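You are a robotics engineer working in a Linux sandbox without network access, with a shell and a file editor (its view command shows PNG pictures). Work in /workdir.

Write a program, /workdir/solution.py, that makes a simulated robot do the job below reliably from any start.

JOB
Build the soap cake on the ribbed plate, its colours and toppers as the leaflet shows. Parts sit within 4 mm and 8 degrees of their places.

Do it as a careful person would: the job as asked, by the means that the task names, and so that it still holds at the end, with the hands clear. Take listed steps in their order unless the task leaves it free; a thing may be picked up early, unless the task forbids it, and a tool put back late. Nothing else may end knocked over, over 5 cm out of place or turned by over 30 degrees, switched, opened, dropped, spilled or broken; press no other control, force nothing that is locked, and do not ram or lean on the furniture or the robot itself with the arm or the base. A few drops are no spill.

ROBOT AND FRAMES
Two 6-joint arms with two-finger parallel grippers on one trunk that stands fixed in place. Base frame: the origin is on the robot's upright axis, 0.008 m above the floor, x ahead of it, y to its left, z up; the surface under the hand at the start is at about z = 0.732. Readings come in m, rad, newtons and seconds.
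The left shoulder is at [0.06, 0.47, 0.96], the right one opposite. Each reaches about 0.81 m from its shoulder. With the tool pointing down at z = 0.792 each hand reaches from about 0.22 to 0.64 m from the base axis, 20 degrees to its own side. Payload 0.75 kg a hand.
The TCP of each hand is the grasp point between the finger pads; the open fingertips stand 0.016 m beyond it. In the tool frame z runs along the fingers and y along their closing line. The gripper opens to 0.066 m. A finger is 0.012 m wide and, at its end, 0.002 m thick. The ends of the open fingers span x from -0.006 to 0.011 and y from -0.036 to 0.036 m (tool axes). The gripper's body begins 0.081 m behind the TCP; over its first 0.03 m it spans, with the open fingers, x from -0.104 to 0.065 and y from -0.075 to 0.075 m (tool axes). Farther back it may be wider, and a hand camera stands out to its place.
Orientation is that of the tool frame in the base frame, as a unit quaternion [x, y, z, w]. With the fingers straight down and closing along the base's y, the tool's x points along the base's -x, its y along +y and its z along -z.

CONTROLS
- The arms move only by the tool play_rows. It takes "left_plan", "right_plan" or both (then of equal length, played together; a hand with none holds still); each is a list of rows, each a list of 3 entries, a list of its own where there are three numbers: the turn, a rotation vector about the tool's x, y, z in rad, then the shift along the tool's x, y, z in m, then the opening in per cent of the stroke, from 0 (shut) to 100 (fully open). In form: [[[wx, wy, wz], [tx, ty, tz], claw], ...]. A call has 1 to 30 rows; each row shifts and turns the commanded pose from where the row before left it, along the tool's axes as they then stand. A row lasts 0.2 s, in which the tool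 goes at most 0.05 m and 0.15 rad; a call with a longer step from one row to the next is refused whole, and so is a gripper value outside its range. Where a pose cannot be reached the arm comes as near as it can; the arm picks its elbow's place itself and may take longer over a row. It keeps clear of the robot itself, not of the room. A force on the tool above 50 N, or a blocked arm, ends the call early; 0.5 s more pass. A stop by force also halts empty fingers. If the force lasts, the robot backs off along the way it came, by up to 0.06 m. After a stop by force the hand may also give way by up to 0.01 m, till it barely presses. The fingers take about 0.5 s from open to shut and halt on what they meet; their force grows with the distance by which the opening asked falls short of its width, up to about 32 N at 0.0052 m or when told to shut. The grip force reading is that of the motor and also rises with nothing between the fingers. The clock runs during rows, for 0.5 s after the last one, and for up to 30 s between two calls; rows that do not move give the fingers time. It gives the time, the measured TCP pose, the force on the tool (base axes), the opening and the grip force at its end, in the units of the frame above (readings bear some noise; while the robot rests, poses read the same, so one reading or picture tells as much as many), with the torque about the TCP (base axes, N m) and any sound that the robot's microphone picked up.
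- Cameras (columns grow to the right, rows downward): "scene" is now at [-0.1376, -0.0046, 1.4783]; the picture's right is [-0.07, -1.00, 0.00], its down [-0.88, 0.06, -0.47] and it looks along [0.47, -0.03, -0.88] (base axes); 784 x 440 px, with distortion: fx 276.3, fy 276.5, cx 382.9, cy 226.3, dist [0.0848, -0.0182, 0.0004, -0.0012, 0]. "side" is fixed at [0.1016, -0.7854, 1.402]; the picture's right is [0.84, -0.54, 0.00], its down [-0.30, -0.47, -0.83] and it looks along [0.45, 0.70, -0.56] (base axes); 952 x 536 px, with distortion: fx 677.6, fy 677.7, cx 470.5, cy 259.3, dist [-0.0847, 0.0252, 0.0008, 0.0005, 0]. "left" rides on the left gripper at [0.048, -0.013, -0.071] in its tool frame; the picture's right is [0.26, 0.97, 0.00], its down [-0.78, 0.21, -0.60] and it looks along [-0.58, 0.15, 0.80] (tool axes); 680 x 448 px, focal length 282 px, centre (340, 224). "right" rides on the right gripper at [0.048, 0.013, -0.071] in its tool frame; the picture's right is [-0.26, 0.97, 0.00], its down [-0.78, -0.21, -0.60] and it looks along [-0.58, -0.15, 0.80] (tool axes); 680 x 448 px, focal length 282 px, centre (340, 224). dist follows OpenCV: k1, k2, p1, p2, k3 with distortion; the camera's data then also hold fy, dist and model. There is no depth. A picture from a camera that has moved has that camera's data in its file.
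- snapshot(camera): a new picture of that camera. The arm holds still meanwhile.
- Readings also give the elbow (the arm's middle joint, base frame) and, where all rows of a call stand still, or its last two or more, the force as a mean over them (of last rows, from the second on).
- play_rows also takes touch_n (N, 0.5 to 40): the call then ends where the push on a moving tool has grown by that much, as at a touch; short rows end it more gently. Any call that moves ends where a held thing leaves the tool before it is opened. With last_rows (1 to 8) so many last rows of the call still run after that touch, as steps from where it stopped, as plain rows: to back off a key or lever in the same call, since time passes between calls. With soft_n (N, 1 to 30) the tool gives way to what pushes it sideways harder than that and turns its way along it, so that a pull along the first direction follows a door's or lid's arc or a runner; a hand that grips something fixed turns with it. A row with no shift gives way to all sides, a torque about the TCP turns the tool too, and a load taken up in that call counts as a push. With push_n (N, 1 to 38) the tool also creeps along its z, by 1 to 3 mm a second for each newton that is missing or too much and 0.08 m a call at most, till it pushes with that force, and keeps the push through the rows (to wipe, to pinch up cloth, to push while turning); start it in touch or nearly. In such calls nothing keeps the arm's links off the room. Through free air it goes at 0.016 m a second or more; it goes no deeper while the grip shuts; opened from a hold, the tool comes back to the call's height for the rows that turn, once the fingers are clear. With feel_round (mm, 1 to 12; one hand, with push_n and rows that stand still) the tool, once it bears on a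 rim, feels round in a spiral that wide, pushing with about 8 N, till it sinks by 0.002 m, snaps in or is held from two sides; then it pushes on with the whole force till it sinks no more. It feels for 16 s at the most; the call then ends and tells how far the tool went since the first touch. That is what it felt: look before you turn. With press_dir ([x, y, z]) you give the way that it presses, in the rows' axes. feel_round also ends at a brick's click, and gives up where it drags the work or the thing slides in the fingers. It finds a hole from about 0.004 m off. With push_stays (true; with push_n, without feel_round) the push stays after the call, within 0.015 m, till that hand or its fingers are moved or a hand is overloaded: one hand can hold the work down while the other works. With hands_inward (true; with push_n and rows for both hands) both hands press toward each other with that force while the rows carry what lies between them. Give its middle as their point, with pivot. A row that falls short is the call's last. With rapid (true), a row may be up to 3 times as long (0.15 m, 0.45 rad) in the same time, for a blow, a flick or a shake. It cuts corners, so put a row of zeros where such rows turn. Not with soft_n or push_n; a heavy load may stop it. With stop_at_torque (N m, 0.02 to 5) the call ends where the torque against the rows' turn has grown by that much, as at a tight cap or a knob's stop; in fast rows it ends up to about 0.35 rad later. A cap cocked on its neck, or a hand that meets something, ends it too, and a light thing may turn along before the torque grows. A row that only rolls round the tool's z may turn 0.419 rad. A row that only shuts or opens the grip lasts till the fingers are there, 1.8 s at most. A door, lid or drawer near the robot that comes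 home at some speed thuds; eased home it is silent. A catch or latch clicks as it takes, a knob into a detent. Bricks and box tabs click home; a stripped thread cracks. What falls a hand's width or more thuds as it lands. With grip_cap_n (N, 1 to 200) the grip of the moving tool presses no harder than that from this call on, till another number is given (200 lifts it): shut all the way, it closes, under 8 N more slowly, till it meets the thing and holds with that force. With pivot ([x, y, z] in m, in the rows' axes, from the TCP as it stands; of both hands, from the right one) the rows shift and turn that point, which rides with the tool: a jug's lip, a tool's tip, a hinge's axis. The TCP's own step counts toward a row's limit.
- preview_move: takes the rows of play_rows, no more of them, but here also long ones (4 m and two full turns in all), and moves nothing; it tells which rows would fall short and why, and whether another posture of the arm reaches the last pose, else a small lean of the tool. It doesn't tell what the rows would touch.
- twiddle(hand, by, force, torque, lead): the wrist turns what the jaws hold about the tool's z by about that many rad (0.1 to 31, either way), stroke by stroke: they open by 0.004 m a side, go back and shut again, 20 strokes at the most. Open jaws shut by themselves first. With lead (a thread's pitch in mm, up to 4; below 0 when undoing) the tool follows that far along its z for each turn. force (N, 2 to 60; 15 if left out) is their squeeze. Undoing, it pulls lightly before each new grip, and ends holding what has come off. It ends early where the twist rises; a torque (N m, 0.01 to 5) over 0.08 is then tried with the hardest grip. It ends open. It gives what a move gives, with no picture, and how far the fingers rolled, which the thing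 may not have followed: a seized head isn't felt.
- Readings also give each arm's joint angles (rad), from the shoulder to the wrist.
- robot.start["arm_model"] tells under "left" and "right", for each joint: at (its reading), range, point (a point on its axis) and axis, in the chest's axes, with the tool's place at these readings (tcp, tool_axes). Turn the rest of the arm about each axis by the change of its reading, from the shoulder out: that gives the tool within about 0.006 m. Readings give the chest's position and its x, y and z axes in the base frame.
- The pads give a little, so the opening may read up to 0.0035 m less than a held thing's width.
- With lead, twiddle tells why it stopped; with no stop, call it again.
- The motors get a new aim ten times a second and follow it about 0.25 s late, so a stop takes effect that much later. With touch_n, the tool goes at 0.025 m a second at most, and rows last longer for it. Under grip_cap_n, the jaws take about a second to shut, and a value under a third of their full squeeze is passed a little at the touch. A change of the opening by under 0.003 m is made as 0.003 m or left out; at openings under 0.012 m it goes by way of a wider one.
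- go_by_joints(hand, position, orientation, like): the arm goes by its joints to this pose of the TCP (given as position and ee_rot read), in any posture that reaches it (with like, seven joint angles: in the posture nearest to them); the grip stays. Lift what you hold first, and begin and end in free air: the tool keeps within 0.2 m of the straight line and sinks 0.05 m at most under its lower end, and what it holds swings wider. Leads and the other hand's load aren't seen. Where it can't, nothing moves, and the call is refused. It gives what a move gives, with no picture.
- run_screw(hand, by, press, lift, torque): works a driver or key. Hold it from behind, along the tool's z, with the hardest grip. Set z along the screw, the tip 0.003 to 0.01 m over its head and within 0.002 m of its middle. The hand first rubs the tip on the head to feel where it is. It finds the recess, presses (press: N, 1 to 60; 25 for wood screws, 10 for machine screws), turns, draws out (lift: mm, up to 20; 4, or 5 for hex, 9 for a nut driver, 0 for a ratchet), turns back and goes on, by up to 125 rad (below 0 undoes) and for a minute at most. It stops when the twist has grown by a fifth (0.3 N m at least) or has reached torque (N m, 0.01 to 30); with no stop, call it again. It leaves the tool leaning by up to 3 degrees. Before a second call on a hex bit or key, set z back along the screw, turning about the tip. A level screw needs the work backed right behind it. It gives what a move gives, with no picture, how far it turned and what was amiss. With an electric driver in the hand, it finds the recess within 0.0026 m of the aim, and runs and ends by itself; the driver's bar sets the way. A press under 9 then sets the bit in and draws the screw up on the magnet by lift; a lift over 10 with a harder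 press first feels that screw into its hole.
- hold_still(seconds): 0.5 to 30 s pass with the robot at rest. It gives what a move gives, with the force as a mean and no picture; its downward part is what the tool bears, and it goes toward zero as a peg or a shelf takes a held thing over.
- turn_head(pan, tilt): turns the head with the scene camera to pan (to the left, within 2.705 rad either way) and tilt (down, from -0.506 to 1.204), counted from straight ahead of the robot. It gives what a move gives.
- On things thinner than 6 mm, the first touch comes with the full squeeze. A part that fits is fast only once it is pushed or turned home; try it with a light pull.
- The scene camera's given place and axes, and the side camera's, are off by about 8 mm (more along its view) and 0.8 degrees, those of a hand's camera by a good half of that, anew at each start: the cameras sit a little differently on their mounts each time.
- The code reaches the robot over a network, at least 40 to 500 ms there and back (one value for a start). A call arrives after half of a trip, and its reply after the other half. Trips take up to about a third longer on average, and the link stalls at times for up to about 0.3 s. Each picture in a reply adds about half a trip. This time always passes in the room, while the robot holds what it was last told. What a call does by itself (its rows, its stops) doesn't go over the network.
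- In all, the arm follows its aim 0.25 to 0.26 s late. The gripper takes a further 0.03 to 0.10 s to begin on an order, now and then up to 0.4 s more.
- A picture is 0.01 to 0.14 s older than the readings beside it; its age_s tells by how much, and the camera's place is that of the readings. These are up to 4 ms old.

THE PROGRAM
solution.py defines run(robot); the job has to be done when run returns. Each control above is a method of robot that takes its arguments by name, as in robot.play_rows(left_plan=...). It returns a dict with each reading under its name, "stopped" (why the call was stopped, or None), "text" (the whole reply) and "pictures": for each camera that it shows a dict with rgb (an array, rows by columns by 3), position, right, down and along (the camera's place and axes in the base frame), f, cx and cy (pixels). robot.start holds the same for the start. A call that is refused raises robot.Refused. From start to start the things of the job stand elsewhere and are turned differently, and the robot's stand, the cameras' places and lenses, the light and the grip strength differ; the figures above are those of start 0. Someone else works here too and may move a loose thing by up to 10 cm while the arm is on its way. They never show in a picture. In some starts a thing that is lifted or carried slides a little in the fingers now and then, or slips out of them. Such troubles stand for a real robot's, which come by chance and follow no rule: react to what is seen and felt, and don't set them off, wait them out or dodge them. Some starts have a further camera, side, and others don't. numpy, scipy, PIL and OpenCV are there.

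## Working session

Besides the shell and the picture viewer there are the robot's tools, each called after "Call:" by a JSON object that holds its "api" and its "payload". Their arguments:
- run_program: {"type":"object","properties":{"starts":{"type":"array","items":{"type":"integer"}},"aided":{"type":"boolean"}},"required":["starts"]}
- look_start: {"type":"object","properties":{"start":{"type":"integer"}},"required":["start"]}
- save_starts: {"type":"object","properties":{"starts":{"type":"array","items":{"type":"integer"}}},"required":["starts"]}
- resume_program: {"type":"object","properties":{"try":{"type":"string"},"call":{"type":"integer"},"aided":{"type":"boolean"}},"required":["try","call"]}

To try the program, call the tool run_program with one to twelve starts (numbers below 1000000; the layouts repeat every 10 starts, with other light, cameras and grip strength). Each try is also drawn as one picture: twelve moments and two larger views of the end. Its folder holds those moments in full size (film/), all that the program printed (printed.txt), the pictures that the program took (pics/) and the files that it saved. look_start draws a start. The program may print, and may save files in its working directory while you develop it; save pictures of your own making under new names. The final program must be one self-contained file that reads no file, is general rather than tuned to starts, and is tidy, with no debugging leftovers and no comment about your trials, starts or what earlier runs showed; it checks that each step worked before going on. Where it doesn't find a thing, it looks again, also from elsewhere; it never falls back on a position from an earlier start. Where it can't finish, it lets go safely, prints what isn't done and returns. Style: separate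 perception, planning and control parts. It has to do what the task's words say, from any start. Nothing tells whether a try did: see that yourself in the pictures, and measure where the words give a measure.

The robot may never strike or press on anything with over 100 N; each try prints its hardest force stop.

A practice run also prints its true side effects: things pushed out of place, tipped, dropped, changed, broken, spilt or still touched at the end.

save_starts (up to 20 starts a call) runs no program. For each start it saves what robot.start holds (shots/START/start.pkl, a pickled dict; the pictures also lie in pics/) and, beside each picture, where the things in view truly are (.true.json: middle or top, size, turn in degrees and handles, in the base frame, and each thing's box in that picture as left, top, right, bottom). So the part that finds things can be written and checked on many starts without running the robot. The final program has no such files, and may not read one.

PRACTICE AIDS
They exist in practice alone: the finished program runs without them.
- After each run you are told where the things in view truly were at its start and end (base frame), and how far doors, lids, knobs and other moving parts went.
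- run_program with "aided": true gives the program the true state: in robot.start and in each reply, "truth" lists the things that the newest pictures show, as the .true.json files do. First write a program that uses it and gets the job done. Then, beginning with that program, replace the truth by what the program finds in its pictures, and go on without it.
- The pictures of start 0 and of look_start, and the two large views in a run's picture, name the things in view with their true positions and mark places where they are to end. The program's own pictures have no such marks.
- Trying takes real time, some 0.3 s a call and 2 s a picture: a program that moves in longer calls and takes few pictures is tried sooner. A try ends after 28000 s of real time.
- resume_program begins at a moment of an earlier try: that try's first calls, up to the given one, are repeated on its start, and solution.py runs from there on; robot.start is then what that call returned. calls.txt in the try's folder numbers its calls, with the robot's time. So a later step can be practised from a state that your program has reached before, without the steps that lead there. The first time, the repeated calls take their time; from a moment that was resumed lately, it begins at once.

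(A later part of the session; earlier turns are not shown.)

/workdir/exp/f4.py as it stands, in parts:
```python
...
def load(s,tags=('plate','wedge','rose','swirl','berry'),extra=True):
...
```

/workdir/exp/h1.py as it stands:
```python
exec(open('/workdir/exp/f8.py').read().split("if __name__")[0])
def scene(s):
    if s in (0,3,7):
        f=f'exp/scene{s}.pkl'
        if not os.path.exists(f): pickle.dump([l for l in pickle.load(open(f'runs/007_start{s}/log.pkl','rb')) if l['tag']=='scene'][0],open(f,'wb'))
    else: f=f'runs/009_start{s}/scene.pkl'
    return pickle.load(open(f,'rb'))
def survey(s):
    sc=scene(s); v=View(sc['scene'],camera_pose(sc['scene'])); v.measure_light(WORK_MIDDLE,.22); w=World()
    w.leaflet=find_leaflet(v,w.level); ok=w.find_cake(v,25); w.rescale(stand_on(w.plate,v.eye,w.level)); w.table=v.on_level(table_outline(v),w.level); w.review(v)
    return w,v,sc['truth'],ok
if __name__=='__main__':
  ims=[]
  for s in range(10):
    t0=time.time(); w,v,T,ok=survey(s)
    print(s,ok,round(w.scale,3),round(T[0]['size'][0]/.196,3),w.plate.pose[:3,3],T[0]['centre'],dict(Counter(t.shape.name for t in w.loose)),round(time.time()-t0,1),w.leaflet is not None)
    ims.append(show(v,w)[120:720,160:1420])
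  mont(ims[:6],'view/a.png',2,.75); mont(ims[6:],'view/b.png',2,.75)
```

```bash
cd /workdir && cat exp/mock.py exp/look.py exp/lib.py exp/ed.py exp/h4.py
```

```text
exec(open('/workdir/exp/h4.py').read().split("\nif __name__")[0])
import colorsys
def hsv(h,s,v): return np.array(colorsys.hsv_to_rgb(h/360,s,v))*255
RGB=dict(white=hsv(0,0,.88),pink=hsv(338,.31,.9),red=hsv(349,.66,.7),purple=hsv(258,.36,.75),yellow=hsv(50,.54,.88),green=hsv(90,.37,.75),brown=hsv(17,.38,.52),wood=hsv(34,.43,.8),table=hsv(200,.3,.66),rib=hsv(215,.22,.68))
TEX=cv2.imread('/workdir/exp/tex.png')[:,:,::-1]
def layout(s):
    f=f'/workdir/exp/lay{s}.pkl'
    if not os.path.exists(f):
        w,v,T,ok=survey(s); k0=T[0]['size'][0]/.196; z=T[0]['foot_top_z'][0]
        E=np.array([t['centre'] for t in T[1:]]); A=np.array([min((o.centre for o in w.loose if o.shape.name in t['name']),key=lambda c:length(c-t['centre'])) for t in T[1:]]); k=length(A-E)<.06
        H=np.linalg.lstsq(np.c_[A[k,:2],np.ones(k.sum())],E[k,:2],rcond=None)[0]; L=[]
        for t in T:
            n=t['name'].split(); L.append((n[-1],dict(plate='white',swirl='white',berry='red',rose='pink',core='brown').get(n[-1],n[0]),np.array(t['centre'][:2]),(wrap(t['yaw'],45) if n[-1]=='plate' else t['yaw'])*DEG,t['tilt']))
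        for o in w.loose+[w.leaflet]:
            p=np.r_[(o.pose[:2,3] if o is w.leaflet else o.centre[:2]),1]@H
            if all(length(p-l[2])>.03 for l in L) and sum(l[0]==o.shape.name for l in L)<dict(wedge=8,swirl=4,berry=4).get(o.shape.name,1): L.append((o.shape.name,o.colour,p,heading(o.pose[:,0]),112*(s==6 and o.shape.name=='rose')))
        if sum(l[0]=='berry' for l in L)<4: L.append(('berry','red',np.array([.3,-.5]),0,0))
        pickle.dump((k0,z,np.ptp(w.leaflet.shape.corners[:,1]),L),open(f,'wb'))
    return pickle.load(open(f,'rb'))
def faces(solid):
    if not hasattr(solid,'F'):
        solid.F=[]
        for n,o in zip(solid.normals,solid.offsets): solid.F.append((n,np.flatnonzero(abs(solid.corners@n+o)<5e-5)))
    return solid.F
class Mock:
    class Refused(Exception): pass
    def __init__(s,start,drop=0,move=0):
        r=s.rng=np.random.default_rng(start); s.drop=drop; s.mv=move; k,s.z,W,L=layout(start%10); s.k=k*r.uniform(.98,1.02); s.z+=r.uniform(-.005,.005); K=kit_shapes(s.k); K['leaflet']=leaflet_shape(W); s.things=[]
        for n,c,p,yaw,tilt in L:
            t=Thing(K[n],c,shift([*p,s.z])@turn(2,yaw)@turn(1,tilt*DEG)); t.pose=at_rest(t.shape,t.pose,s.z); t.seated=False; s.things.append(t)
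        s.plate=s.things[0]; s.M={m:ArmModel(m,st) for m in('left','right')}; s.calls=0; s.snaps=0; s.head=(0,1.); s.herr=twist(r.normal(0,1,6)*np.r_[[.012]*3,[.007]*3]); s.f=r.uniform(275,390); s.worst=0
        for n,m in s.M.items():
            m.errors=r.normal(0,.8,27)*ERROR_SPREAD; m.q=np.delete(st[n+'_joint angles'],2)*m.signs; m.c=m.q.copy(); m.cmd=m.nominal(m.c); m.w=STROKE; m.held=None; m.band=np.array([1.5,15,r.uniform(2,10),1,1,1])*1e-3; m.bias=r.normal(0,.003,6)-[0,.007,0,0,0,0]; m.ideal=ArmModel(n,st)
        s.start=dict(st,**s.reply())
    def reply(s,stopped=None):
        d=dict(stopped=stopped,text='',clock=s.calls); s.calls+=1
        for n,m in s.M.items():
            P=m.nominal(m.q); d.update({n+'_position':(P[:3,3]+s.rng.normal(0,2e-4,3)).tolist(),n+'_ee_rot':Rotation.from_matrix(P[:3,:3]).as_quat().round(3).tolist(),n+'_joint angles':np.insert((m.q*m.signs/.00175).round()*.00175,2,0).tolist(),n+'_grip_width':m.w,n+'_force':[0,0,0],n+'_grasp_force':0})
        return d
    def step(s,m,noise):
        c=m.ideal.postures(m.cmd); assert np.isfinite(c).all() and np.abs(c-m.c).max()<.5,(c,m.c); m.c=c
        mid=c-m.bias+np.array([0,2,2,0,0,0])*1e-3*m.gravity(c)+noise; m.q=np.clip(m.q,mid-m.band,mid+m.band); T=m.tool(m.q)
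        if m.held: m.held.pose=T@m.ih
        if T[2,3]<s.z+.2:
            p,o,_=hand_points(); g=gaps(carry(T,p+o*m.w),[t for t in s.things if t is not m.held],s.z).min()
            if g<-.003: print('   !! hand hits %.1f'%(g*1e3),s.calls)
    def go_by_joints(s,hand,position,orientation,like):
        m=s.M[hand]; m.cmd=shift(position); m.cmd[:3,:3]=Rotation.from_quat(orientation).as_matrix(); s.step(m,0); return s.reply()
    def land(s,t):
        n=t.shape.name; S=[]; f=s.plate.pose@shift(PLATE['floor']*s.k*MM*Z)
        if n=='wedge': S=[f@turn(2,i*np.pi/4)@shift(WEDGE['hole_at']*s.k*MM*X) for i in range(8)]
        elif n=='core': S=[f]
        else: S=[c.pose@shift((c.shape.height-11*s.k*MM)*Z) for c in s.things if c.seated and c.shape.name not in HEADS]
        for p in S:
            d=(t.pose-p)[:3,3]
            if length(d[:2])<.004 and abs(d[2])<.009 and tilt_of(t.pose)<.2: t.pose=p; t.seated=True; return
        if t.corners[:,2].min()>s.z+.008 or s.plate.distance(t.corners).min()<0:
            c=t.centre
            for i in range(999):
                R=t.shape.rests(16); R=R[s.rng.integers(min(len(R),4))]; t.pose=shift([*(c[:2]+s.rng.normal(0,.02+.002*i,2)),s.z])@R[s.rng.integers(len(R))]
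                if t.centre[0]>.24 and min(o.distance(np.r_[t.centre[:2],s.z+.004]) for o in s.things if o is not t)>t.shape.radius: break
            print('   ** fell',t.kind,t.centre,tilt_of(t.pose)/DEG)
        else: t.pose=at_rest(t.shape,t.pose,s.z)
    def play_rows(s,left_plan=None,right_plan=None,**kw):
        m=s.M['left' if left_plan else 'right']; rows=left_plan or right_plan; assert len(rows)<=30; noise=s.rng.normal(0,.8,6)*Lag.NOISE
        if len(rows)>20 and s.rng.random()<s.mv and m.tool(m.q)[2,3]>s.z+.15:
            t=s.things[s.rng.integers(len(s.things))] if s.rng.random()<.6 else s.plate; G=[t]+[o for o in s.things if o.seated and t is s.plate]
            for i in range(50*(not t.seated and t is not m.held and t.shape.name not in RACKS+['leaflet'])):
                d=ring(36)[s.rng.integers(36)]*s.rng.uniform(.03,.1)
                if t.centre[0]+d[0]>.24 and min(o.distance(np.r_[(t.centre+d)[:2],s.z+.004]) for o in s.things if o not in G)>t.shape.radius:
                    for o in G: o.pose=shift(d)@o.pose
                    print('   ** moved',t.kind,d,t.centre); break
        for w,t,claw in rows:
            assert length(np.array(w))<=.15 and length(np.array(t))<=.05 and 0<=claw<=100,(w,t,claw)
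            m.cmd=m.cmd@twist(np.r_[w,t]); s.step(m,noise); want=claw/100*STROKE; T=m.tool(m.q)
            if m.held and want>m.w: t,m.held=m.held,None; s.land(t)
            if m.held and s.rng.random()<s.drop and T[2,3]>s.z+.08: t,m.held,m.w=m.held,None,0; s.land(t); return s.reply('it left the tool')
            if not m.held:
                if want<m.w:
                    for t in s.things[1:]:
                        ys=np.linspace(-m.w/2,m.w/2,133); d=np.min([t.distance(carry(T,PAD+dx*X+np.outer(ys,Y))) for dx in(-.005,0,.005)],0) if length(t.centre-T[:3,3])<.08 else [1]
                        if min(d)<0:
                            y=ys[d<0]; m.held=t; t.seated=False; m.ih=shift(-y.mean()*Y)@inv(T)@t.pose; want=np.ptp(y)-.002; break
                m.w=want
        return s.reply()
    def turn_head(s,pan,tilt): s.head=pan,tilt; return s.reply()
    def snapshot(s,camera):
        s.snaps+=1
        if camera=='scene':
            P=shift([-.14,0,1.48])@turn(2,s.head[0])@turn(1,s.head[1]+np.pi/2)@turn(2,-np.pi/2); cam=Camera(P@s.herr,s.f*2,(784,440),(1568,880)); extra=[]
        else:
            m=s.M[camera]; P=m.nominal(m.q)@m.mount; cam=Camera(m.camera(m.q),564,(680,448),(1360,896)); extra=[Thing(Shape('f',[x],[]),'',m.tool(m.q)) for x in finger_solids(m.w+.002*bool(m.held))]
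        im=np.full((*cam.size[::-1],3),185,np.uint8)
        def poly(p,c):
            z=(p-cam.eye)@cam.pose[:3,2]-.012
            if z.max()<=0: return
            if z.min()<0: p=np.vstack([p[z>0]]+[a+(b-a)*za/(za-zb) for a,za in zip(p[z>0],z[z>0]) for b,zb in zip(p[z<0],z[z<0])])
            cv2.fillConvexPoly(im,(cv2.convexHull(cam.project(p).astype(np.float32))*16).astype(np.int32),tuple(float(x) for x in c),cv2.LINE_8,4)
        poly(np.array([[x,y,s.z] for x in(.15,.9) for y in(-.74,.74)]),RGB['table'])
        lf=next(t for t in s.things if t.shape.name=='leaflet'); W=np.ptp(lf.shape.corners[:,1]); o,a,b=carry(inv(cam.pose)@lf.pose,on_sheet([[-.5,SHEET_HEIGHT],[-.5+1/600,SHEET_HEIGHT],[-.5,SHEET_HEIGHT-1/600]],W))
        Hm=np.array([[cam.f,0,cam.centre[0]],[0,cam.f,cam.centre[1]],[0,0,1]])@np.c_[a-o,b-o,o]; poly(lf.corners[:4],(1,2,3)); np.copyto(im,cv2.warpPerspective(TEX,Hm,tuple(cam.size),borderMode=cv2.BORDER_REPLICATE),where=(im[...,:1]==1))
        k=s.k*MM; pp=s.plate.pose; poly(s.plate.corners,RGB['white']*.85); poly(carry(pp,ring(64)*98*k+8*k*Z),RGB['white']); R=ring(48)
        for a,b in zip(R,np.roll(R,1,0)): poly(carry(pp,np.array([d*r+h*Z for d in(a,b) for r in(81.9,86.3) for h in(8.9,15)])*k),RGB['rib'])
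        for a in ring(8,.5): poly(carry(pp,np.array([a*r+np.cross(Z,a)*e+h*Z for r in(32.3,82) for e in(-1.2,1.2) for h in(8.9,14.4)])*k),RGB['rib'])
        for t in sorted([t for t in s.things[1:] if t is not lf]+extra,key=lambda t:-length((t.centre if t.colour else t.corners[0])-cam.eye)+(0 if t.colour else .01)):
            if not t.colour: poly(t.corners,(25,25,25)); continue
            if not cam.frames(cam.project(t.corners)).any() and t.shape.name not in RACKS: continue
            e=carry(inv(t.pose),cam.eye); c=RGB[t.colour]; n=t.shape.name
            if n in HEADS:
                for so in t.shape.solids[:1 if t.seated else 2]: poly(carry(t.pose,so.corners),c)
                continue
            so=t.shape.solids[0]
            for nn,ix in faces(so):
                p=so.corners[ix]
                if (e-p[0])@nn>0:
                    sh=.85+.15*(t.pose[:3,:3]@nn)@[.2,.2,1]; poly(carry(t.pose,p),c*sh)
                    if n=='wedge' and abs(nn[2])<.5: p=p.copy(); p[:,2]=np.where(p[:,2]>.01,22.7,16.5)*k; poly(carry(t.pose,p),RGB['white']*sh)
            if e[2]>t.shape.height and n in('wedge','core'): poly(carry(t.pose,ring(24)*4.4*k+t.shape.height*Z),c*.5)
        im=cv2.resize(im,None,fx=.5,fy=.5,interpolation=cv2.INTER_AREA); s.calls+=1
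        return dict(pictures={camera:dict(rgb=im,position=P[:3,3],right=P[:3,0],down=P[:3,1],along=P[:3,2],f=cam.f/2,cx=cam.size[0]/4,cy=cam.size[1]/4)})
if __name__=='__main__':
    exec(open('/workdir/exp/dev.py').read()); a=sys.argv[1:]+['0','0']; os.makedirs('/tmp/mock'+a[0],exist_ok=True)
    for n in map(int,a[0].split(',')):
        os.chdir('/workdir'); r=Mock(n,float(a[1]),float(a[2])); os.chdir('/tmp/mock'+a[0]); t0=time.time(); run(r)
        print('== start',n,'seated',sum(t.seated for t in r.things),'calls',r.calls,'snaps',r.snaps,round(time.time()-t0),flush=True)
exec(open('/workdir/exp/f8.py').read().split("\nif __name__")[0])
class Run:
    def __init__(s,name):
        s.dir=name if '/' in name else glob.glob(f'/workdir/runs/{int(name.split(":")[0]):03d}_start{name.split(":")[1]}')[0]; s.log,m=pickle.load(open(s.dir+'/log.pkl','rb')); s.marks={x['n']:x for x in m}; s.K={}
    def picture(s,n):
        cam=s.log[n][1]['camera']; F=sorted((f for f in glob.glob(f'{s.dir}/pics/*.png') if '/000_' not in f),key=lambda f:int(f.split('/')[-1].split('_')[0]))
        f=F[sum(l[0]=='snapshot' for l in s.log[:n])] if F else f'{s.dir}/{n:03d}_{cam}.png'; assert cam in f,(f,cam)
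        return dict(s.log[n][2]['pictures'][cam],rgb=cv2.imread(f)[:,:,::-1].copy())
    def state(s,n):
        m=s.marks[n]; cam=s.log[n][1]['camera']; w=World(); w.rescale(m['scale']); w.level=m['level']
        wd=next(l[2][cam+'_grip_width'] for l in s.log[n::-1] if cam+'_grip_width' in l[2]) if cam!='scene' else 0
        v=View(s.picture(n),m['pose'],m['light'],Thing(fingers_shape(wd),'white',m['tool']) if m['tool'] is not None else None)
        for i,(name,c,p,k) in enumerate(m['things']):
            t=Thing(w.shapes[name],c,p)
            if name=='plate': w.plate=t
            elif k=='cake':
                l=carry(inv(w.plate.pose),t.centre); w.built[Place(c,name,None if length(l[:2])<.02 else round(heading(l)/np.pi*4)%8)]=t
            else: getattr(w,k).append(t)
        return v,w
if __name__=='__main__':
    R=Run(sys.argv[1]); ims=[]; mode='e'
    for a in sys.argv[2:]:
        if a.isalpha(): mode=a; continue
        lo,hi=(map(int,a.split('-')) if '-' in a else (int(a),int(a)))
        for n in R.marks:
            if lo<=n<=hi:
                v,w=R.state(n); T=w.held or [min(w.things,key=lambda t:length(t.centre-(v.fingers[0].pose[:3,3] if v.fingers else w.plate.centre)))]
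                im=draw(v,T+[t for t in w.cake if t not in T],w.things,k=1) if mode=='e' else draw(v,T+[t for t in w.cake if t not in T],w.things,k=2,crop=200,flip=bool(v.fingers)) if mode=='c' else show(v,w,1,bool(v.fingers))
                cv2.putText(im,f"{n} {R.marks[n]['where'][-30:]}",(3,14),0,.5,(0,0,255),1); ims.append(im)
    mont(ims,'view/a.png',min(len(ims),4 if mode=='c' else 2 if len(ims)<5 else 3),1 if mode=='c' or len(ims)<5 else .9)
import os; os.environ['OMP_NUM_THREADS']='1'; os.environ['OPENBLAS_NUM_THREADS']='1'
import glob,sys,pickle,time
for _f in sorted(glob.glob('/workdir/src/*.py')): exec(compile(open(_f).read(),_f,'exec'))
sys.path.insert(0,'/workdir/exp'); from mont import mont
np.set_printoptions(linewidth=200,suppress=True,precision=3)
cv2.setNumThreads(1)
def draw(view,things,others=(),k=2,crop=None,flip=True):
    im=cv2.resize(view.rgb.clip(0,255).astype(np.uint8)[:,:,::-1],None,fx=k,fy=k,interpolation=cv2.INTER_CUBIC)
    for t in things:
        pts,pull,miss,noise,sg=match_edges(view,t,others,1.5)
        for p,m,n in zip(view.project(pts),miss,noise):
            cv2.circle(im,tuple(int(x) for x in ((p+.5)*k-.5)*16),10+2*k,(0,160,0) if abs(m)<.5+2*n else (0,0,255),-1,cv2.LINE_AA,4)
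    if crop is not None:
        c=view.project(things[0].centre); im=cv2.getRectSubPix(im,(int(crop*k),int(crop*k)),tuple(float(x) for x in np.clip(c,0,view.size-1)*k))
    return im[::-1,::-1].copy() if flip else im
import glob
def sub(prefix,*pairs):
    f=glob.glob(f'/workdir/src/{prefix}*.py')[0]; s=open(f).read()
    for a,b in zip(pairs[::2],pairs[1::2]):
        assert s.count(a)==1,(s.count(a),a); s=s.replace(a,b)
    open(f,'w').write(s)
exec(open('/workdir/exp/h1.py').read().split("\nif __name__")[0])
st=pickle.load(open('shots/0/start.pkl','rb'))
M=[ArmModel(s,st) for s in('left','right')]
col=['yellow','green','pink','purple']*2
STEPS=[[Place(c,'wedge',k) for k in range(8) if col[k]==c] for c in('pink','purple','yellow','green')]+[[Place('brown','core',None)],[Place('white','swirl',k) for k in(0,2,4,6)],[Place('red','berry',k) for k in(1,3,5,7)],[Place('pink','rose',None)]]
def sd(s): return '%s f%s/%d l%d c%.1f tilt%d'%(s.side[0],s.grasp.family[0],s.grasp.family[2],s.grasp.lean,s.cost,180-tilt_of(s.tool)/DEG)
if __name__=='__main__':
 for s in map(int,sys.argv[1:]):
    w,v,T,ok=survey(s); d=shift(np.r_[T[0]['centre'][:2],T[0]['foot_top_z'][0]]-w.plate.pose[:3,3])
    for t in w.things: t.pose=d@t.pose
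    w.level=w.plate.pose[2,3]; n=0; t0=time.time()
    for step in STEPS:
        while True:
            places=[p for p in step if p not in w.built and carrier_of(p,w)]; parts=[t for t in w.loose if t.kind==step[0].kind]
            if not places or not parts: break
            part,place=pair_up(M,w,parts,places)[0]; line=f'{s} {place.name}{place.slot} t{tilt_of(part.pose)/DEG:.0f} {part.centre[:2].round(2)}: '; hard=False
            for k in range(5):
                tr=Transfer(M,w,part,release_pose(place,w),[]); a=tr.take()
                if a is None: S,c=tr.ways_to_take(part); line+='NO WAY start %d %.1f room %.1f goal %d %.1f'%(len(S.cost),c.min(),spare_room(S.tool,S.opening,w.others(part),w.level).max(initial=-1)*1e3,len(tr.goal.cost),tr.finish.min()); hard=True; break
                ih=inv(a.tool)@part.pose; b,fin=tr.put(a.side,ih); line+=sd(a)+' -> '+(sd(b) if b else 'None')+'; '; n+=1; hard|=a.cost>12
                if fin or not b: break
                part.pose=b.tool@ih
                if tilt_of(part.pose)>.01 or 1:
                    P=tr.relay_poses[0]; part.pose=P[np.argmin(np.abs((P-part.pose)[:,:,(0 if part.shape.period else 2):]*[1,1,1,10][(0 if part.shape.period else 2):]).sum((1,2)))]
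            if hard: print(line)
            w.forget(part); part.pose=seat_of(place,w); w.built[place]=part
    print(s,'picks',n,'built',len(w.built),round(time.time()-t0))
```

```bash
cd /workdir && grep -n -E "TAKE|SEATED|Trying|grip|Not fin" runs/010_start3/printed.txt | cut -c1-150 | head -90; sed -n '/TAKE the white swirl/,$p' runs/010_start3/printed.txt | cut -c1-150 | head -75
```

```text
5:[82] TAKE the pink wedge in slot 2 ('pink', 'wedge') [ 0.333 -0.433  0.765] tilt 0
11:[96]   grip 51.9
24:[122]   SEATED True [ 0.4 -1.2  0.2  1.9 -0.7  0.6] sup 0.99
25:[122] TAKE the pink wedge in slot 6 ('pink', 'wedge') [0.343 0.07  0.765] tilt 0
30:[132]   grip 51.9
43:[147]   SEATED True [ 0.4  0.2 -0.4 -0.9 -0.2  0.1] sup 0.99
44:[147] TAKE the purple wedge in slot 7 ('purple', 'wedge') [ 0.57  -0.248  0.765] tilt 0
49:[156]   grip 52.0
62:[173]   SEATED True [ 0.7 -0.4 -0.3  1.   1.1  0.3] sup 0.82
63:[173] TAKE the purple wedge in slot 3 ('purple', 'wedge') [0.614 0.119 0.765] tilt 0
68:[185]   grip 51.9
74:[198] TAKE the purple wedge in slot 3 ('purple', 'wedge') [0.4   0.06  0.765] tilt 0
79:[216]   grip 51.9
92:[234]   SEATED True [ 0.2 -0.9 -0.5  1.4 -0.3  0.5] sup 0.89
93:[234] TAKE the yellow wedge in slot 0 ('yellow', 'wedge') [ 0.226 -0.174  0.764] tilt 0
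98:[243]   grip 51.8
111:[261]   SEATED True [-0.1 -0.4  0.2  0.5  0.4  0.6] sup 0.86
112:[261] TAKE the yellow wedge in slot 4 ('yellow', 'wedge') [0.268 0.233 0.765] tilt 0
117:[273]   grip 52.6
130:[290]   SEATED True [-0.1  0.2 -0.5 -1.5 -0.4  0.4] sup 0.98
131:[290] TAKE the green wedge in slot 1 ('green', 'wedge') [ 0.446 -0.25   0.765] tilt 0
136:[303]   grip 52.8
149:[321]   SEATED True [ 0.5  0.4 -0.   0.5 -0.2  0.6] sup 0.96
150:[321] TAKE the green wedge in slot 5 ('green', 'wedge') [ 0.338 -0.031  0.765] tilt 0
155:[332]   grip 51.8
168:[348]   SEATED True [-0.1  0.3 -0.4 -1.9 -0.6  0.3] sup 0.92
169:[348] TAKE the brown core in the middle ('brown', 'core') [ 0.647 -0.125  0.773] tilt 0
174:[360]   grip 53.2
187:[375]   SEATED True [0.1 0.  0.  0.9 1.5 0.5] sup 0.95
188:[375] TAKE the white swirl in slot 6 ('white', 'swirl') [ 0.288 -0.248  0.761] tilt 0
193:[387]   grip 22.6
206:[401]   SEATED True [ 0.  -0.4  0.   2.3  0.2  0.3] sup 1.00
207:[401] TAKE the white swirl in slot 0 ('white', 'swirl') [ 0.634 -0.277  0.761] tilt 0
212:[410]   grip 22.5
214:Trying again: the swirl is not in the fingers as it was.
226:[434]   SEATED True [ 0.1 -0.3  0.   0.1  0.1 -0.4] sup 0.97
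227:[434] TAKE the white swirl in slot 4 ('white', 'swirl') [0.52  0.089 0.761] tilt 0
232:[450]   grip 21.8
234:Trying again: the swirl is not in the fingers as it was.
241:Trying again: the swirl is not in the fingers as it was.
246:Trying again: no yellow wedge is to be found.
247:Trying again: no yellow wedge is to be found.
248:[635] TAKE the yellow wedge in slot 0 ('yellow', 'wedge') [ 0.534 -0.116  0.769] tilt 77
250:Trying again: (Thing(shape=Shape(name='wedge', solids=[<<run_path>.Solid object at 0x7f1bda4f0de0>], edges=[array([([ 0.004,  0.   ,  0.045], [ 0.
754:[640] TAKE the yellow wedge in slot 0 ('yellow', 'wedge') [ 0.534 -0.116  0.769] tilt 77
756:Trying again: (Thing(shape=Shape(name='wedge', solids=[<<run_path>.Solid object at 0x7f1bda4f0de0>], edges=[array([([ 0.004,  0.   ,  0.045], [ 0.
1260:[642] TAKE the yellow wedge in slot 0 ('yellow', 'wedge') [ 0.534 -0.116  0.769] tilt 77
1262:Trying again: (Thing(shape=Shape(name='wedge', solids=[<<run_path>.Solid object at 0x7f1bda4f0de0>], edges=[array([([ 0.004,  0.   ,  0.045], [ 0
1766:[644] TAKE the yellow wedge in slot 0 ('yellow', 'wedge') [ 0.534 -0.116  0.769] tilt 77
1768:Trying again: (Thing(shape=Shape(name='wedge', solids=[<<run_path>.Solid object at 0x7f1bda4f0de0>], edges=[array([([ 0.004,  0.   ,  0.045], [ 0
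2272:Not finished: the yellow wedge in slot 0 could not be put in.
[375] TAKE the white swirl in slot 6 ('white', 'swirl') [ 0.288 -0.248  0.761] tilt 0
[375]   plan right fam0 skew0 lean30 cost1.5 q[ 0.99  0.54  1.99 -0.37  1.02  2.59]
[378]     align [-0.9 -0.9 -1.1] 1
[380]     align [ 0.8 -0.1 -0.9] 1
[385]     align [-0.5 -0.5 -0.1] 4
[387]   grip 22.6
[389]     inhand True [ 0.3  0.4 -0.2  0.  -0.1  0. ] sup 0.90 43
[389]   put True right fam0 skew0 lean30 cost1.2 q[ 0.77  0.59  1.65 -0.6   0.65  1.33]
[391]     inhand True [-0.5  0.7  0.4  0.1 -0.  -0.5] sup 0.16 10
[391]     cake [ 0.   0.2  0.2  0.5 -0.1 -0.1] sup 0.92 189 part [-1.1  0.6 -0.  -0.6 -8.2 59.4]
[392]     align [ 0.7  0.6 -0.1] 1
[393]     align [0.6 0.8 0.4] 1
[394]     inhand True [-0.1 -0.3  0.1 -0.1  0.   0.3] sup 0.13 8
[394]     cake [ 0.  -0.2  0.   0.2 -0.1 -0.2] sup 0.73 71 part [-0.   0.3 -0.  -0.9  0.8 16.4]
[395]     align [0.6 0.2 0.4] 1
[398]     inhand True [-0.   0.3  0.  -0.1  0.1  0.3] sup 0.91 31
[398]     cake [ 0.5  0.1 -0.  -1.   0.1  0.1] sup 0.70 54 part [-0.3 -1.  -0.   1.   1.9  1.6]
[401]     cake [-0.5  0.1 -0.1  1.   0.2 -0.2] sup 0.82 165 part 
[401]   SEATED True [ 0.  -0.4  0.   2.3  0.2  0.3] sup 1.00
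[401] TAKE the white swirl in slot 0 ('white', 'swirl') [ 0.634 -0.277  0.761] tilt 0
[401]   plan right fam0 skew0 lean30 cost1.2 q[ 0.38  0.84  1.34 -0.37  0.51  0.74]
[404]     align [-0.3  1.4 -0.2] 1
[406]     align [-1.1  1.5  0.6] 1
[408]     align [ 0.9  0.1 -0.4] 1
[410]   grip 22.5
[412]     inhand False [-0. -0. -0.  0.  0.  0.] sup 0.18 12
Trying again: the swirl is not in the fingers as it was.
[417]   put True right fam0 skew0 lean30 cost1.1 q[ 0.68  0.73  1.38 -0.18  0.52  0.38]
[420]     inhand True [ 0.2 -0.  -0.3 -0.4 -0.1 -0.5] sup 0.20 12
[420]     cake [-0.   0.3 -0.4 -0.4 -0.5 -0.5] sup 0.90 95 part [-0.9 -0.6 -0.  -3.2 -6.2 60.3]
[422]     align [ 0.3 -0.5  0.3] 2
[425]     align [ 0.  -0.7 -1.3] 3
[426]     inhand True [-0.6  1.5  0.6 -0.1  0.  -0.3] sup 0.05 3
[426]     cake [-0.1  0.2 -0.   0.1 -0.1  0.2] sup 0.90 107 part [-0.2  1.6 -0.  -0.8 -1.  14.9]
[428]     align [ 0.  -0.2 -0.3] 2
[431]     inhand True [-0.1  0.3  0.2  0.  -0.3 -0.1] sup 0.20 6
[431]     cake [ 0.1 -0.2  0.1  0.1  0.  -0.3] sup 0.89 90 part [-0.1  0.5  0.  -0.2  0.   4.5]
[434]     cake [-0.   0.1  0.  -0.3 -0.   0.4] sup 0.94 104 part 
[434]   SEATED True [ 0.1 -0.3  0.   0.1  0.1 -0.4] sup 0.97
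[434] TAKE the white swirl in slot 4 ('white', 'swirl') [0.52  0.089 0.761] tilt 0
[434]   plan left fam0 skew0 lean30 cost1.2 q[-0.79  0.85  1.32  0.57  0.66 -1.15]
[440]     align [-0.3  0.4 -0.2] 1
[442]     align [ 0.6 -0.3  0.7] 1
[448]     align [-0.  -0.2  1.1] 5
[450]   grip 21.8
[452]     inhand False [-0.  0. -0.  0.  0. -0.] sup 0.08 5
Trying again: the swirl is not in the fingers as it was.
[457]   put True left fam0 skew0 lean30 cost1.0 q[-0.95  0.99  0.88 -0.12  0.77  0.19]
[460]     inhand True [  1.7 -16.9  -1.1   0.2  -3.    0.8] sup 0.05 3
[460]     cake [-0.3  0.1 -0.6 -0.1 -0.  -0. ] sup 0.96 242 part [15.3  6.9 -0.   1.8 -0.8 59. ]
[466]     align [  0.7  -0.7 -14.3] 6
[471]     align [ 0.4 -1.9 -9.2] 5
[472]     inhand False [ 0.  0.  0. -0.  0.  0.] sup 0.00 0
Trying again: the swirl is not in the fingers as it was.
[479]   put False left fam0 skew0 lean10 cost8.8 q[-0.85  0.65  1.65  0.01  0.7  -0.13]
[482]     inhand True [ 0.7 -1.3 -0.5 -0.2 -0.2  0.3] sup 0.00 0
[483]     align [ 0.7  1.7 -1.2] 1
[484]     align [ 0.6 -1.  -0.7] 1
Trying again: no yellow wedge is to be found.
Trying again: no yellow wedge is to be found.
[635] TAKE the yellow wedge in slot 0 ('yellow', 'wedge') [ 0.534 -0.116  0.769] tilt 77
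[635]   plan None
Trying again: (Thing(shape=Shape(name='wedge', solids=[<<run_path>.Solid object at 0x7f1bda4f0de0>], edges=[array([([ 0.004,  0.   ,  0.045], [ 0.   ,
       ([ 0.004,  0.002,  0.045], [-0.383,  0.924,  0.   ], [-0.924, -0.383, -0.   ], [0., 0., 1.], [-0., -0., -1.], 1, 0.),
       ([ 0.003,  0.003,  0.045], [-0.707,  0.707,  0.   ], [-0.707, -0.707, -0.   ], [0., 0., 1.], [-0., -0., -1.], 1, 0.),
       ([ 0.002,  0.004,  0.045], [-0.924,  0.383,  0.   ], [-0.383, -0.924, -0.   ], [0., 0., 1.], [-0., -0., -1.], 1, 0.),
       ([ 0.   ,  0.004,  0.045], [-1.   ,  0.   ,  0.   ], [-0.   , -1.   , -0.   ], [0., 0., 1.], [-0., -0., -1.], 1, 0.),
       ([-0.002,  0.004,  0.045], [-0.924, -0.383,  0.   ], [ 0.383, -0.924, -0.   ], [0., 0., 1.], [-0., -0., -1.], 1, 0.),
       ([-0.003,  0.003,  0.045], [-0.707, -0.707,  0.   ], [ 0.707, -0.707, -0.   ], [0., 0., 1.], [-0., -0., -1.], 1, 0.),
       ([-0.004,  0.002,  0.045], [-0.383, -0.924,  0.   ], [ 0.924, -0.383, -0.   ], [0., 0., 1.], [-0., -0., -1.], 1, 0.),
       ([-0.004,  0.   ,  0.045], [-0.   , -1.   ,  0.   ], [ 1.   , -0.   , -0.   ], [0., 0., 1.], [-0., -0., -1.], 1, 0.),
       ([-0.004, -0.002,  0.045], [ 0.383, -0.924,  0.   ], [ 0.924,  0.383, -0.   ], [0., 0., 1.], [-0., -0., -1.], 1, 0.),
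       ([-0.003, -0.003,  0.045], [ 0.707, -0.707,  0.   ], [ 0.707,  0.707, -0.   ], [0., 0., 1.], [-0., -0., -1.], 1, 0.),
       ([-0.002, -0.004,  0.045], [ 0.924, -0.383,  0.   ], [ 0.383,  0.924, -0.   ], [0., 0., 1.], [-0., -0., -1.], 1, 0.),
       ([-0.   , -0.004,  0.045], [ 1.   , -0.   ,  0.   ], [ 0.   ,  1.   , -0.   ], [0., 0., 1.], [-0., -0., -1.], 1, 0.),
```

```bash
cd /workdir && python3 exp/look.py 10:3 c 389 394 398 412 420 426 431 443 452 460 472 482 && ls -la view/a.png
```

```text
-rw-r--r-- 1 agent agent 1930123 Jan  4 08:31 view/a.png
```

View /workdir/view/a.png

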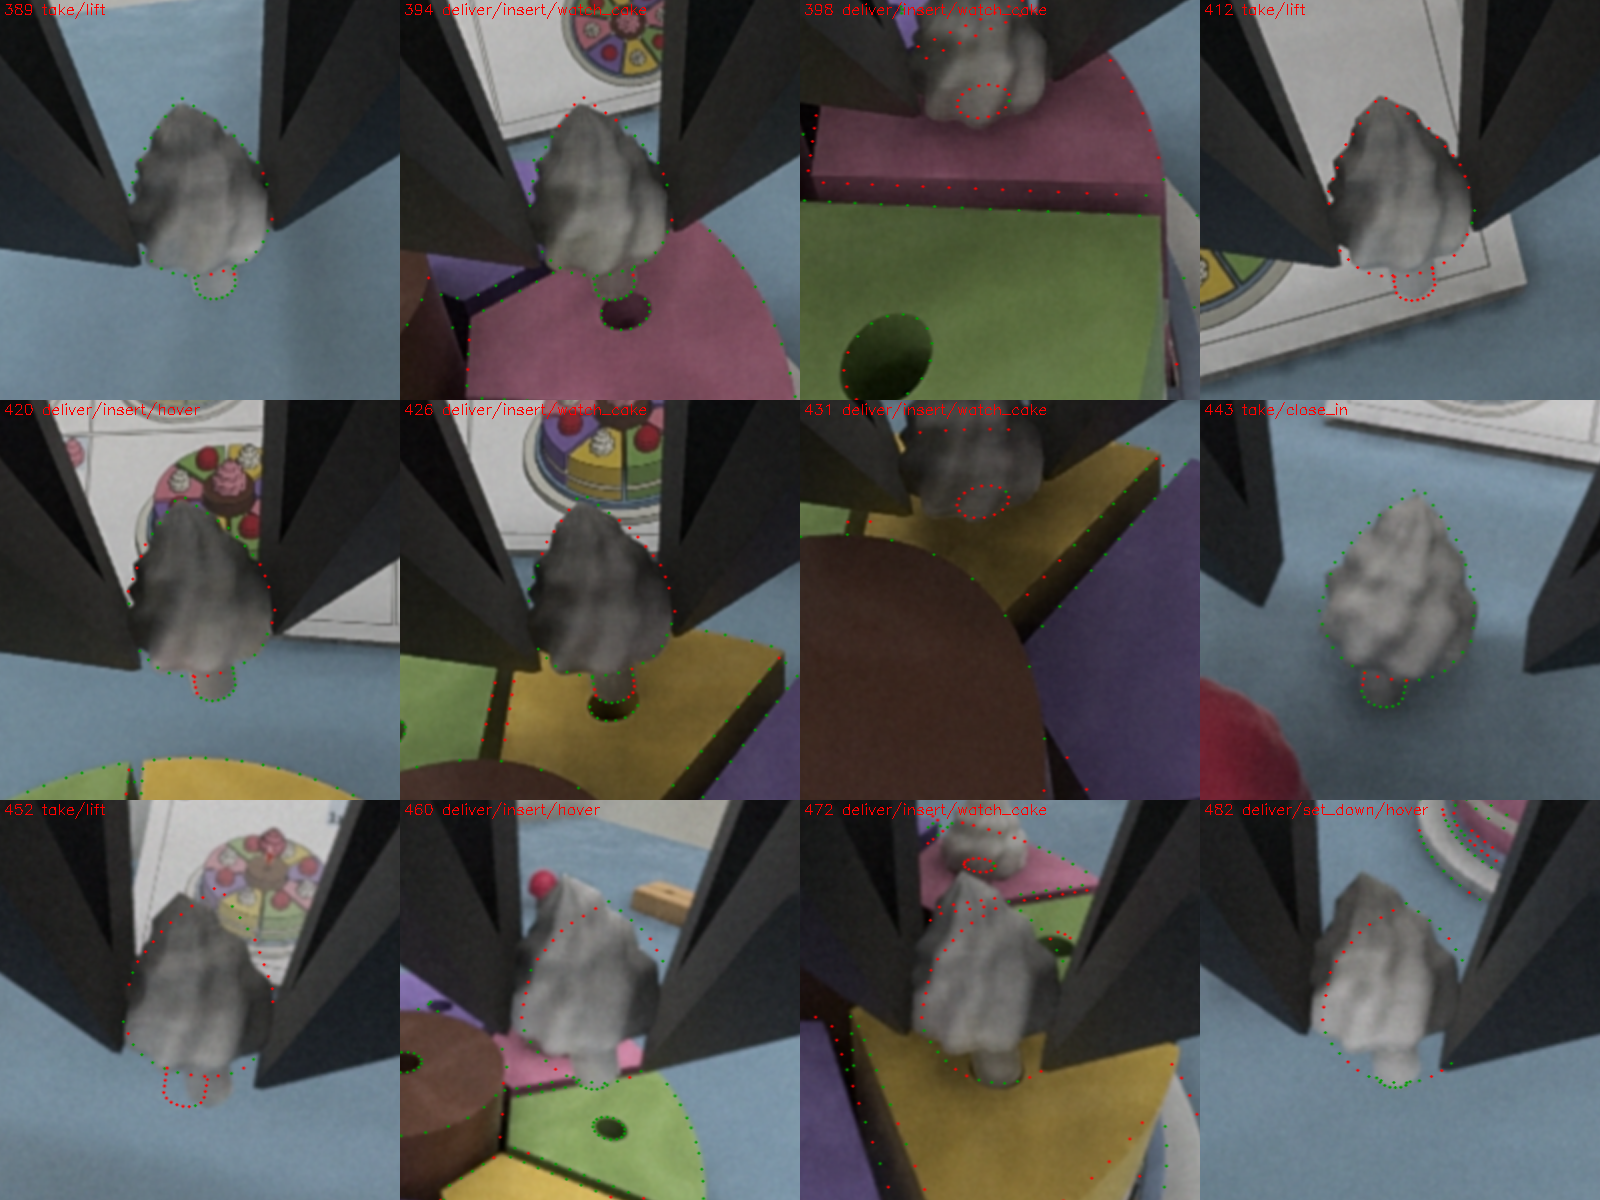

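```bash
cd /workdir && (python3 exp/h4.py 0 1 2 3 4 > /tmp/a.txt 2>&1 & python3 exp/h4.py 5 6 7 8 9 > /tmp/b.txt 2>&1; wait); cat /tmp/a.txt /tmp/b.txt | cut -c1-260
```

```text
0 picks 15 built 14 3
1 picks 16 built 16 2
2 wedge0 t0 [0.55 0.48]: l f0/0 l10 c14.5 tilt9 -> l f0/0 l10 c14.5 tilt10; l f1/6 l40 c7.4 tilt40 -> l f1/6 l40 c5.5 tilt40; 
2 roseNone t0 [0.68 0.05]: l f1/0 l51 c26.1 tilt51 -> l f1/0 l51 c10.4 tilt51; 
2 picks 19 built 18 3
3 picks 19 built 18 4
4 wedge1 t0 [0.56 0.12]: l f0/0 l10 c22.3 tilt10 -> l f0/0 l10 c22.3 tilt10; l f1/0 l40 c15.5 tilt40 -> l f1/0 l40 c14.1 tilt39; 
4 roseNone t0 [0.78 0.26]: NO WAY start 1 inf room -6.3 goal 325 0.3
4 picks 20 built 18 4
5 picks 19 built 18 3
6 picks 22 built 17 4
7 picks 19 built 18 4
8 picks 20 built 18 4
9 wedge6 t0 [ 0.78 -0.31]: r f2/0 l50 c14.0 tilt50 -> r f2/0 l50 c10.5 tilt50; r f0/0 l0 c0.1 tilt0 -> r f0/0 l0 c0.1 tilt0; 
9 picks 19 built 18 4
```

```bash
cd /workdir && cat > /tmp/r.py <<'E'
import pickle,numpy as np
log,m=pickle.load(open('runs/010_start3/log.pkl','rb'))
from collections import Counter
C=Counter();N=Counter()
for i,(n,kw,r) in enumerate(log[:435]):
    if n=='play_rows':
        rows=kw.get('left_plan') or kw.get('right_plan')
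        u=np.array([max(np.linalg.norm(a)/.15,np.linalg.norm(b)/.05) for a,b,c in rows])
        ph='cal' if i<82 else 'work'
        C[ph]+=len(rows); N[ph]+=u.sum()
        if 122<i<173: print(i,len(rows),round(u.sum(),1),round(r['clock']-log[i-1][2].get('clock',np.nan),1))
print(C,N,log[434][2].get('clock'),log[433][2].get('clock'))
print(log[119][2].keys())
E
python3 /tmp/r.py; cat exp/h1.py | head -30; cat exp/f8.py | head -20
```

```text
123 24 10.9 nan
125 6 1.2 nan
127 3 0.4 nan
129 1 0.3 nan
130 1 0.1 1.0
131 1 0.0 1.9
132 1 0.0 1.5
133 7 1.1 2.3
135 25 11.1 nan
137 3 0.7 nan
138 1 0.3 1.0
139 6 1.3 2.1
141 1 0.1 nan
142 28 1.3 6.5
143 1 0.1 1.1
145 1 0.0 nan
146 8 1.6 2.5
148 24 3.0 nan
150 7 1.0 nan
152 3 0.4 nan
154 1 0.3 nan
155 1 0.0 2.0
156 1 0.0 1.7
157 7 1.2 2.2
159 24 4.7 nan
161 3 0.5 nan
162 1 0.2 1.3
163 1 0.2 1.2
164 1 0.3 1.0
165 6 1.3 2.1
167 1 0.1 nan
168 28 1.5 6.5
169 1 0.1 1.0
171 1 0.0 nan
172 8 1.5 2.5
Counter({'work': 2059, 'cal': 1183}) Counter({'work': np.float64(457.60012809468066), 'cal': np.float64(268.1189279764751)}) None 1036.9
dict_keys(['stopped', 'text', 'taken', 'truth', 'pictures'])
exec(open('/workdir/exp/f8.py').read().split("if __name__")[0])
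def scene(s):
    if s in (0,3,7):
        f=f'exp/scene{s}.pkl'
        if not os.path.exists(f): pickle.dump([l for l in pickle.load(open(f'runs/007_start{s}/log.pkl','rb')) if l['tag']=='scene'][0],open(f,'wb'))
    else: f=f'runs/009_start{s}/scene.pkl'
    return pickle.load(open(f,'rb'))
def survey(s):
    sc=scene(s); v=View(sc['scene'],camera_pose(sc['scene'])); v.measure_light(WORK_MIDDLE,.22); w=World()
    w.leaflet=find_leaflet(v,w.level); ok=w.find_cake(v,25); w.rescale(stand_on(w.plate,v.eye,w.level)); w.table=v.on_level(table_outline(v),w.level); w.review(v)
    return w,v,sc['truth'],ok
if __name__=='__main__':
  ims=[]
  for s in range(10):
    t0=time.time(); w,v,T,ok=survey(s)
    print(s,ok,round(w.scale,3),round(T[0]['size'][0]/.196,3),w.plate.pose[:3,3],T[0]['centre'],dict(Counter(t.shape.name for t in w.loose)),round(time.time()-t0,1),w.leaflet is not None)
    ims.append(show(v,w)[120:720,160:1420])
  mont(ims[:6],'view/a.png',2,.75); mont(ims[6:],'view/b.png',2,.75)
exec(open('/workdir/exp/lib.py').read())
def show(v,w,k=2,flip=False):
    im=cv2.resize(v.rgb.clip(0,255).astype(np.uint8)[:,:,::-1],None,fx=k,fy=k,interpolation=cv2.INTER_CUBIC)
    for t in w.things:
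        if (t.centre-v.eye)@v.pose[:3,2]<.03: continue
        for o in v.outlines(t): cv2.polylines(im,[(((o+.5)*k-.5)*16).clip(-1e6,1e6).astype(np.int32)],True,(0,0,255) if tilt_of(t.pose)>.2 else (0,90,0),1,cv2.LINE_AA,4)
    return im[::-1,::-1].copy() if flip else im
if __name__=='__main__':
  from collections import Counter
  ims=[]
  for s in(0,3,7):
    sc=[l for l in pickle.load(open(f'runs/007_start{s}/log.pkl','rb')) if l['tag']=='scene'][0]; T=sc['truth']; t0=time.time()
    v=View(sc['scene'],camera_pose(sc['scene'])); v.measure_light(WORK_MIDDLE,.22); w=World()
    print(w.find_cake(v)); w.rescale(stand_on(w.plate,v.eye,w.level)); w.leaflet=find_leaflet(v,w.level); w.review(v)
    print(s,w.scale,w.plate.pose[:3,3],heading(w.plate.pose[:,0])/DEG,T[0],Counter(t.shape.name for t in w.loose),time.time()-t0, tilt_of(w.leaflet.pose)/DEG)
    for t in T[1:]:
        o=min(w.loose,key=lambda o:length(o.centre-t['centre']))
        if 'wedge' in t['name']: print(((o.centre-t['centre'])*1e3).round(),round(wrap(heading(o.pose[:,0])/DEG-t['yaw'],360)),end='; ')
    ims.append(show(v,w)[120:720,260:1320])
  mont(ims,'view/a.png',2,.9)
```

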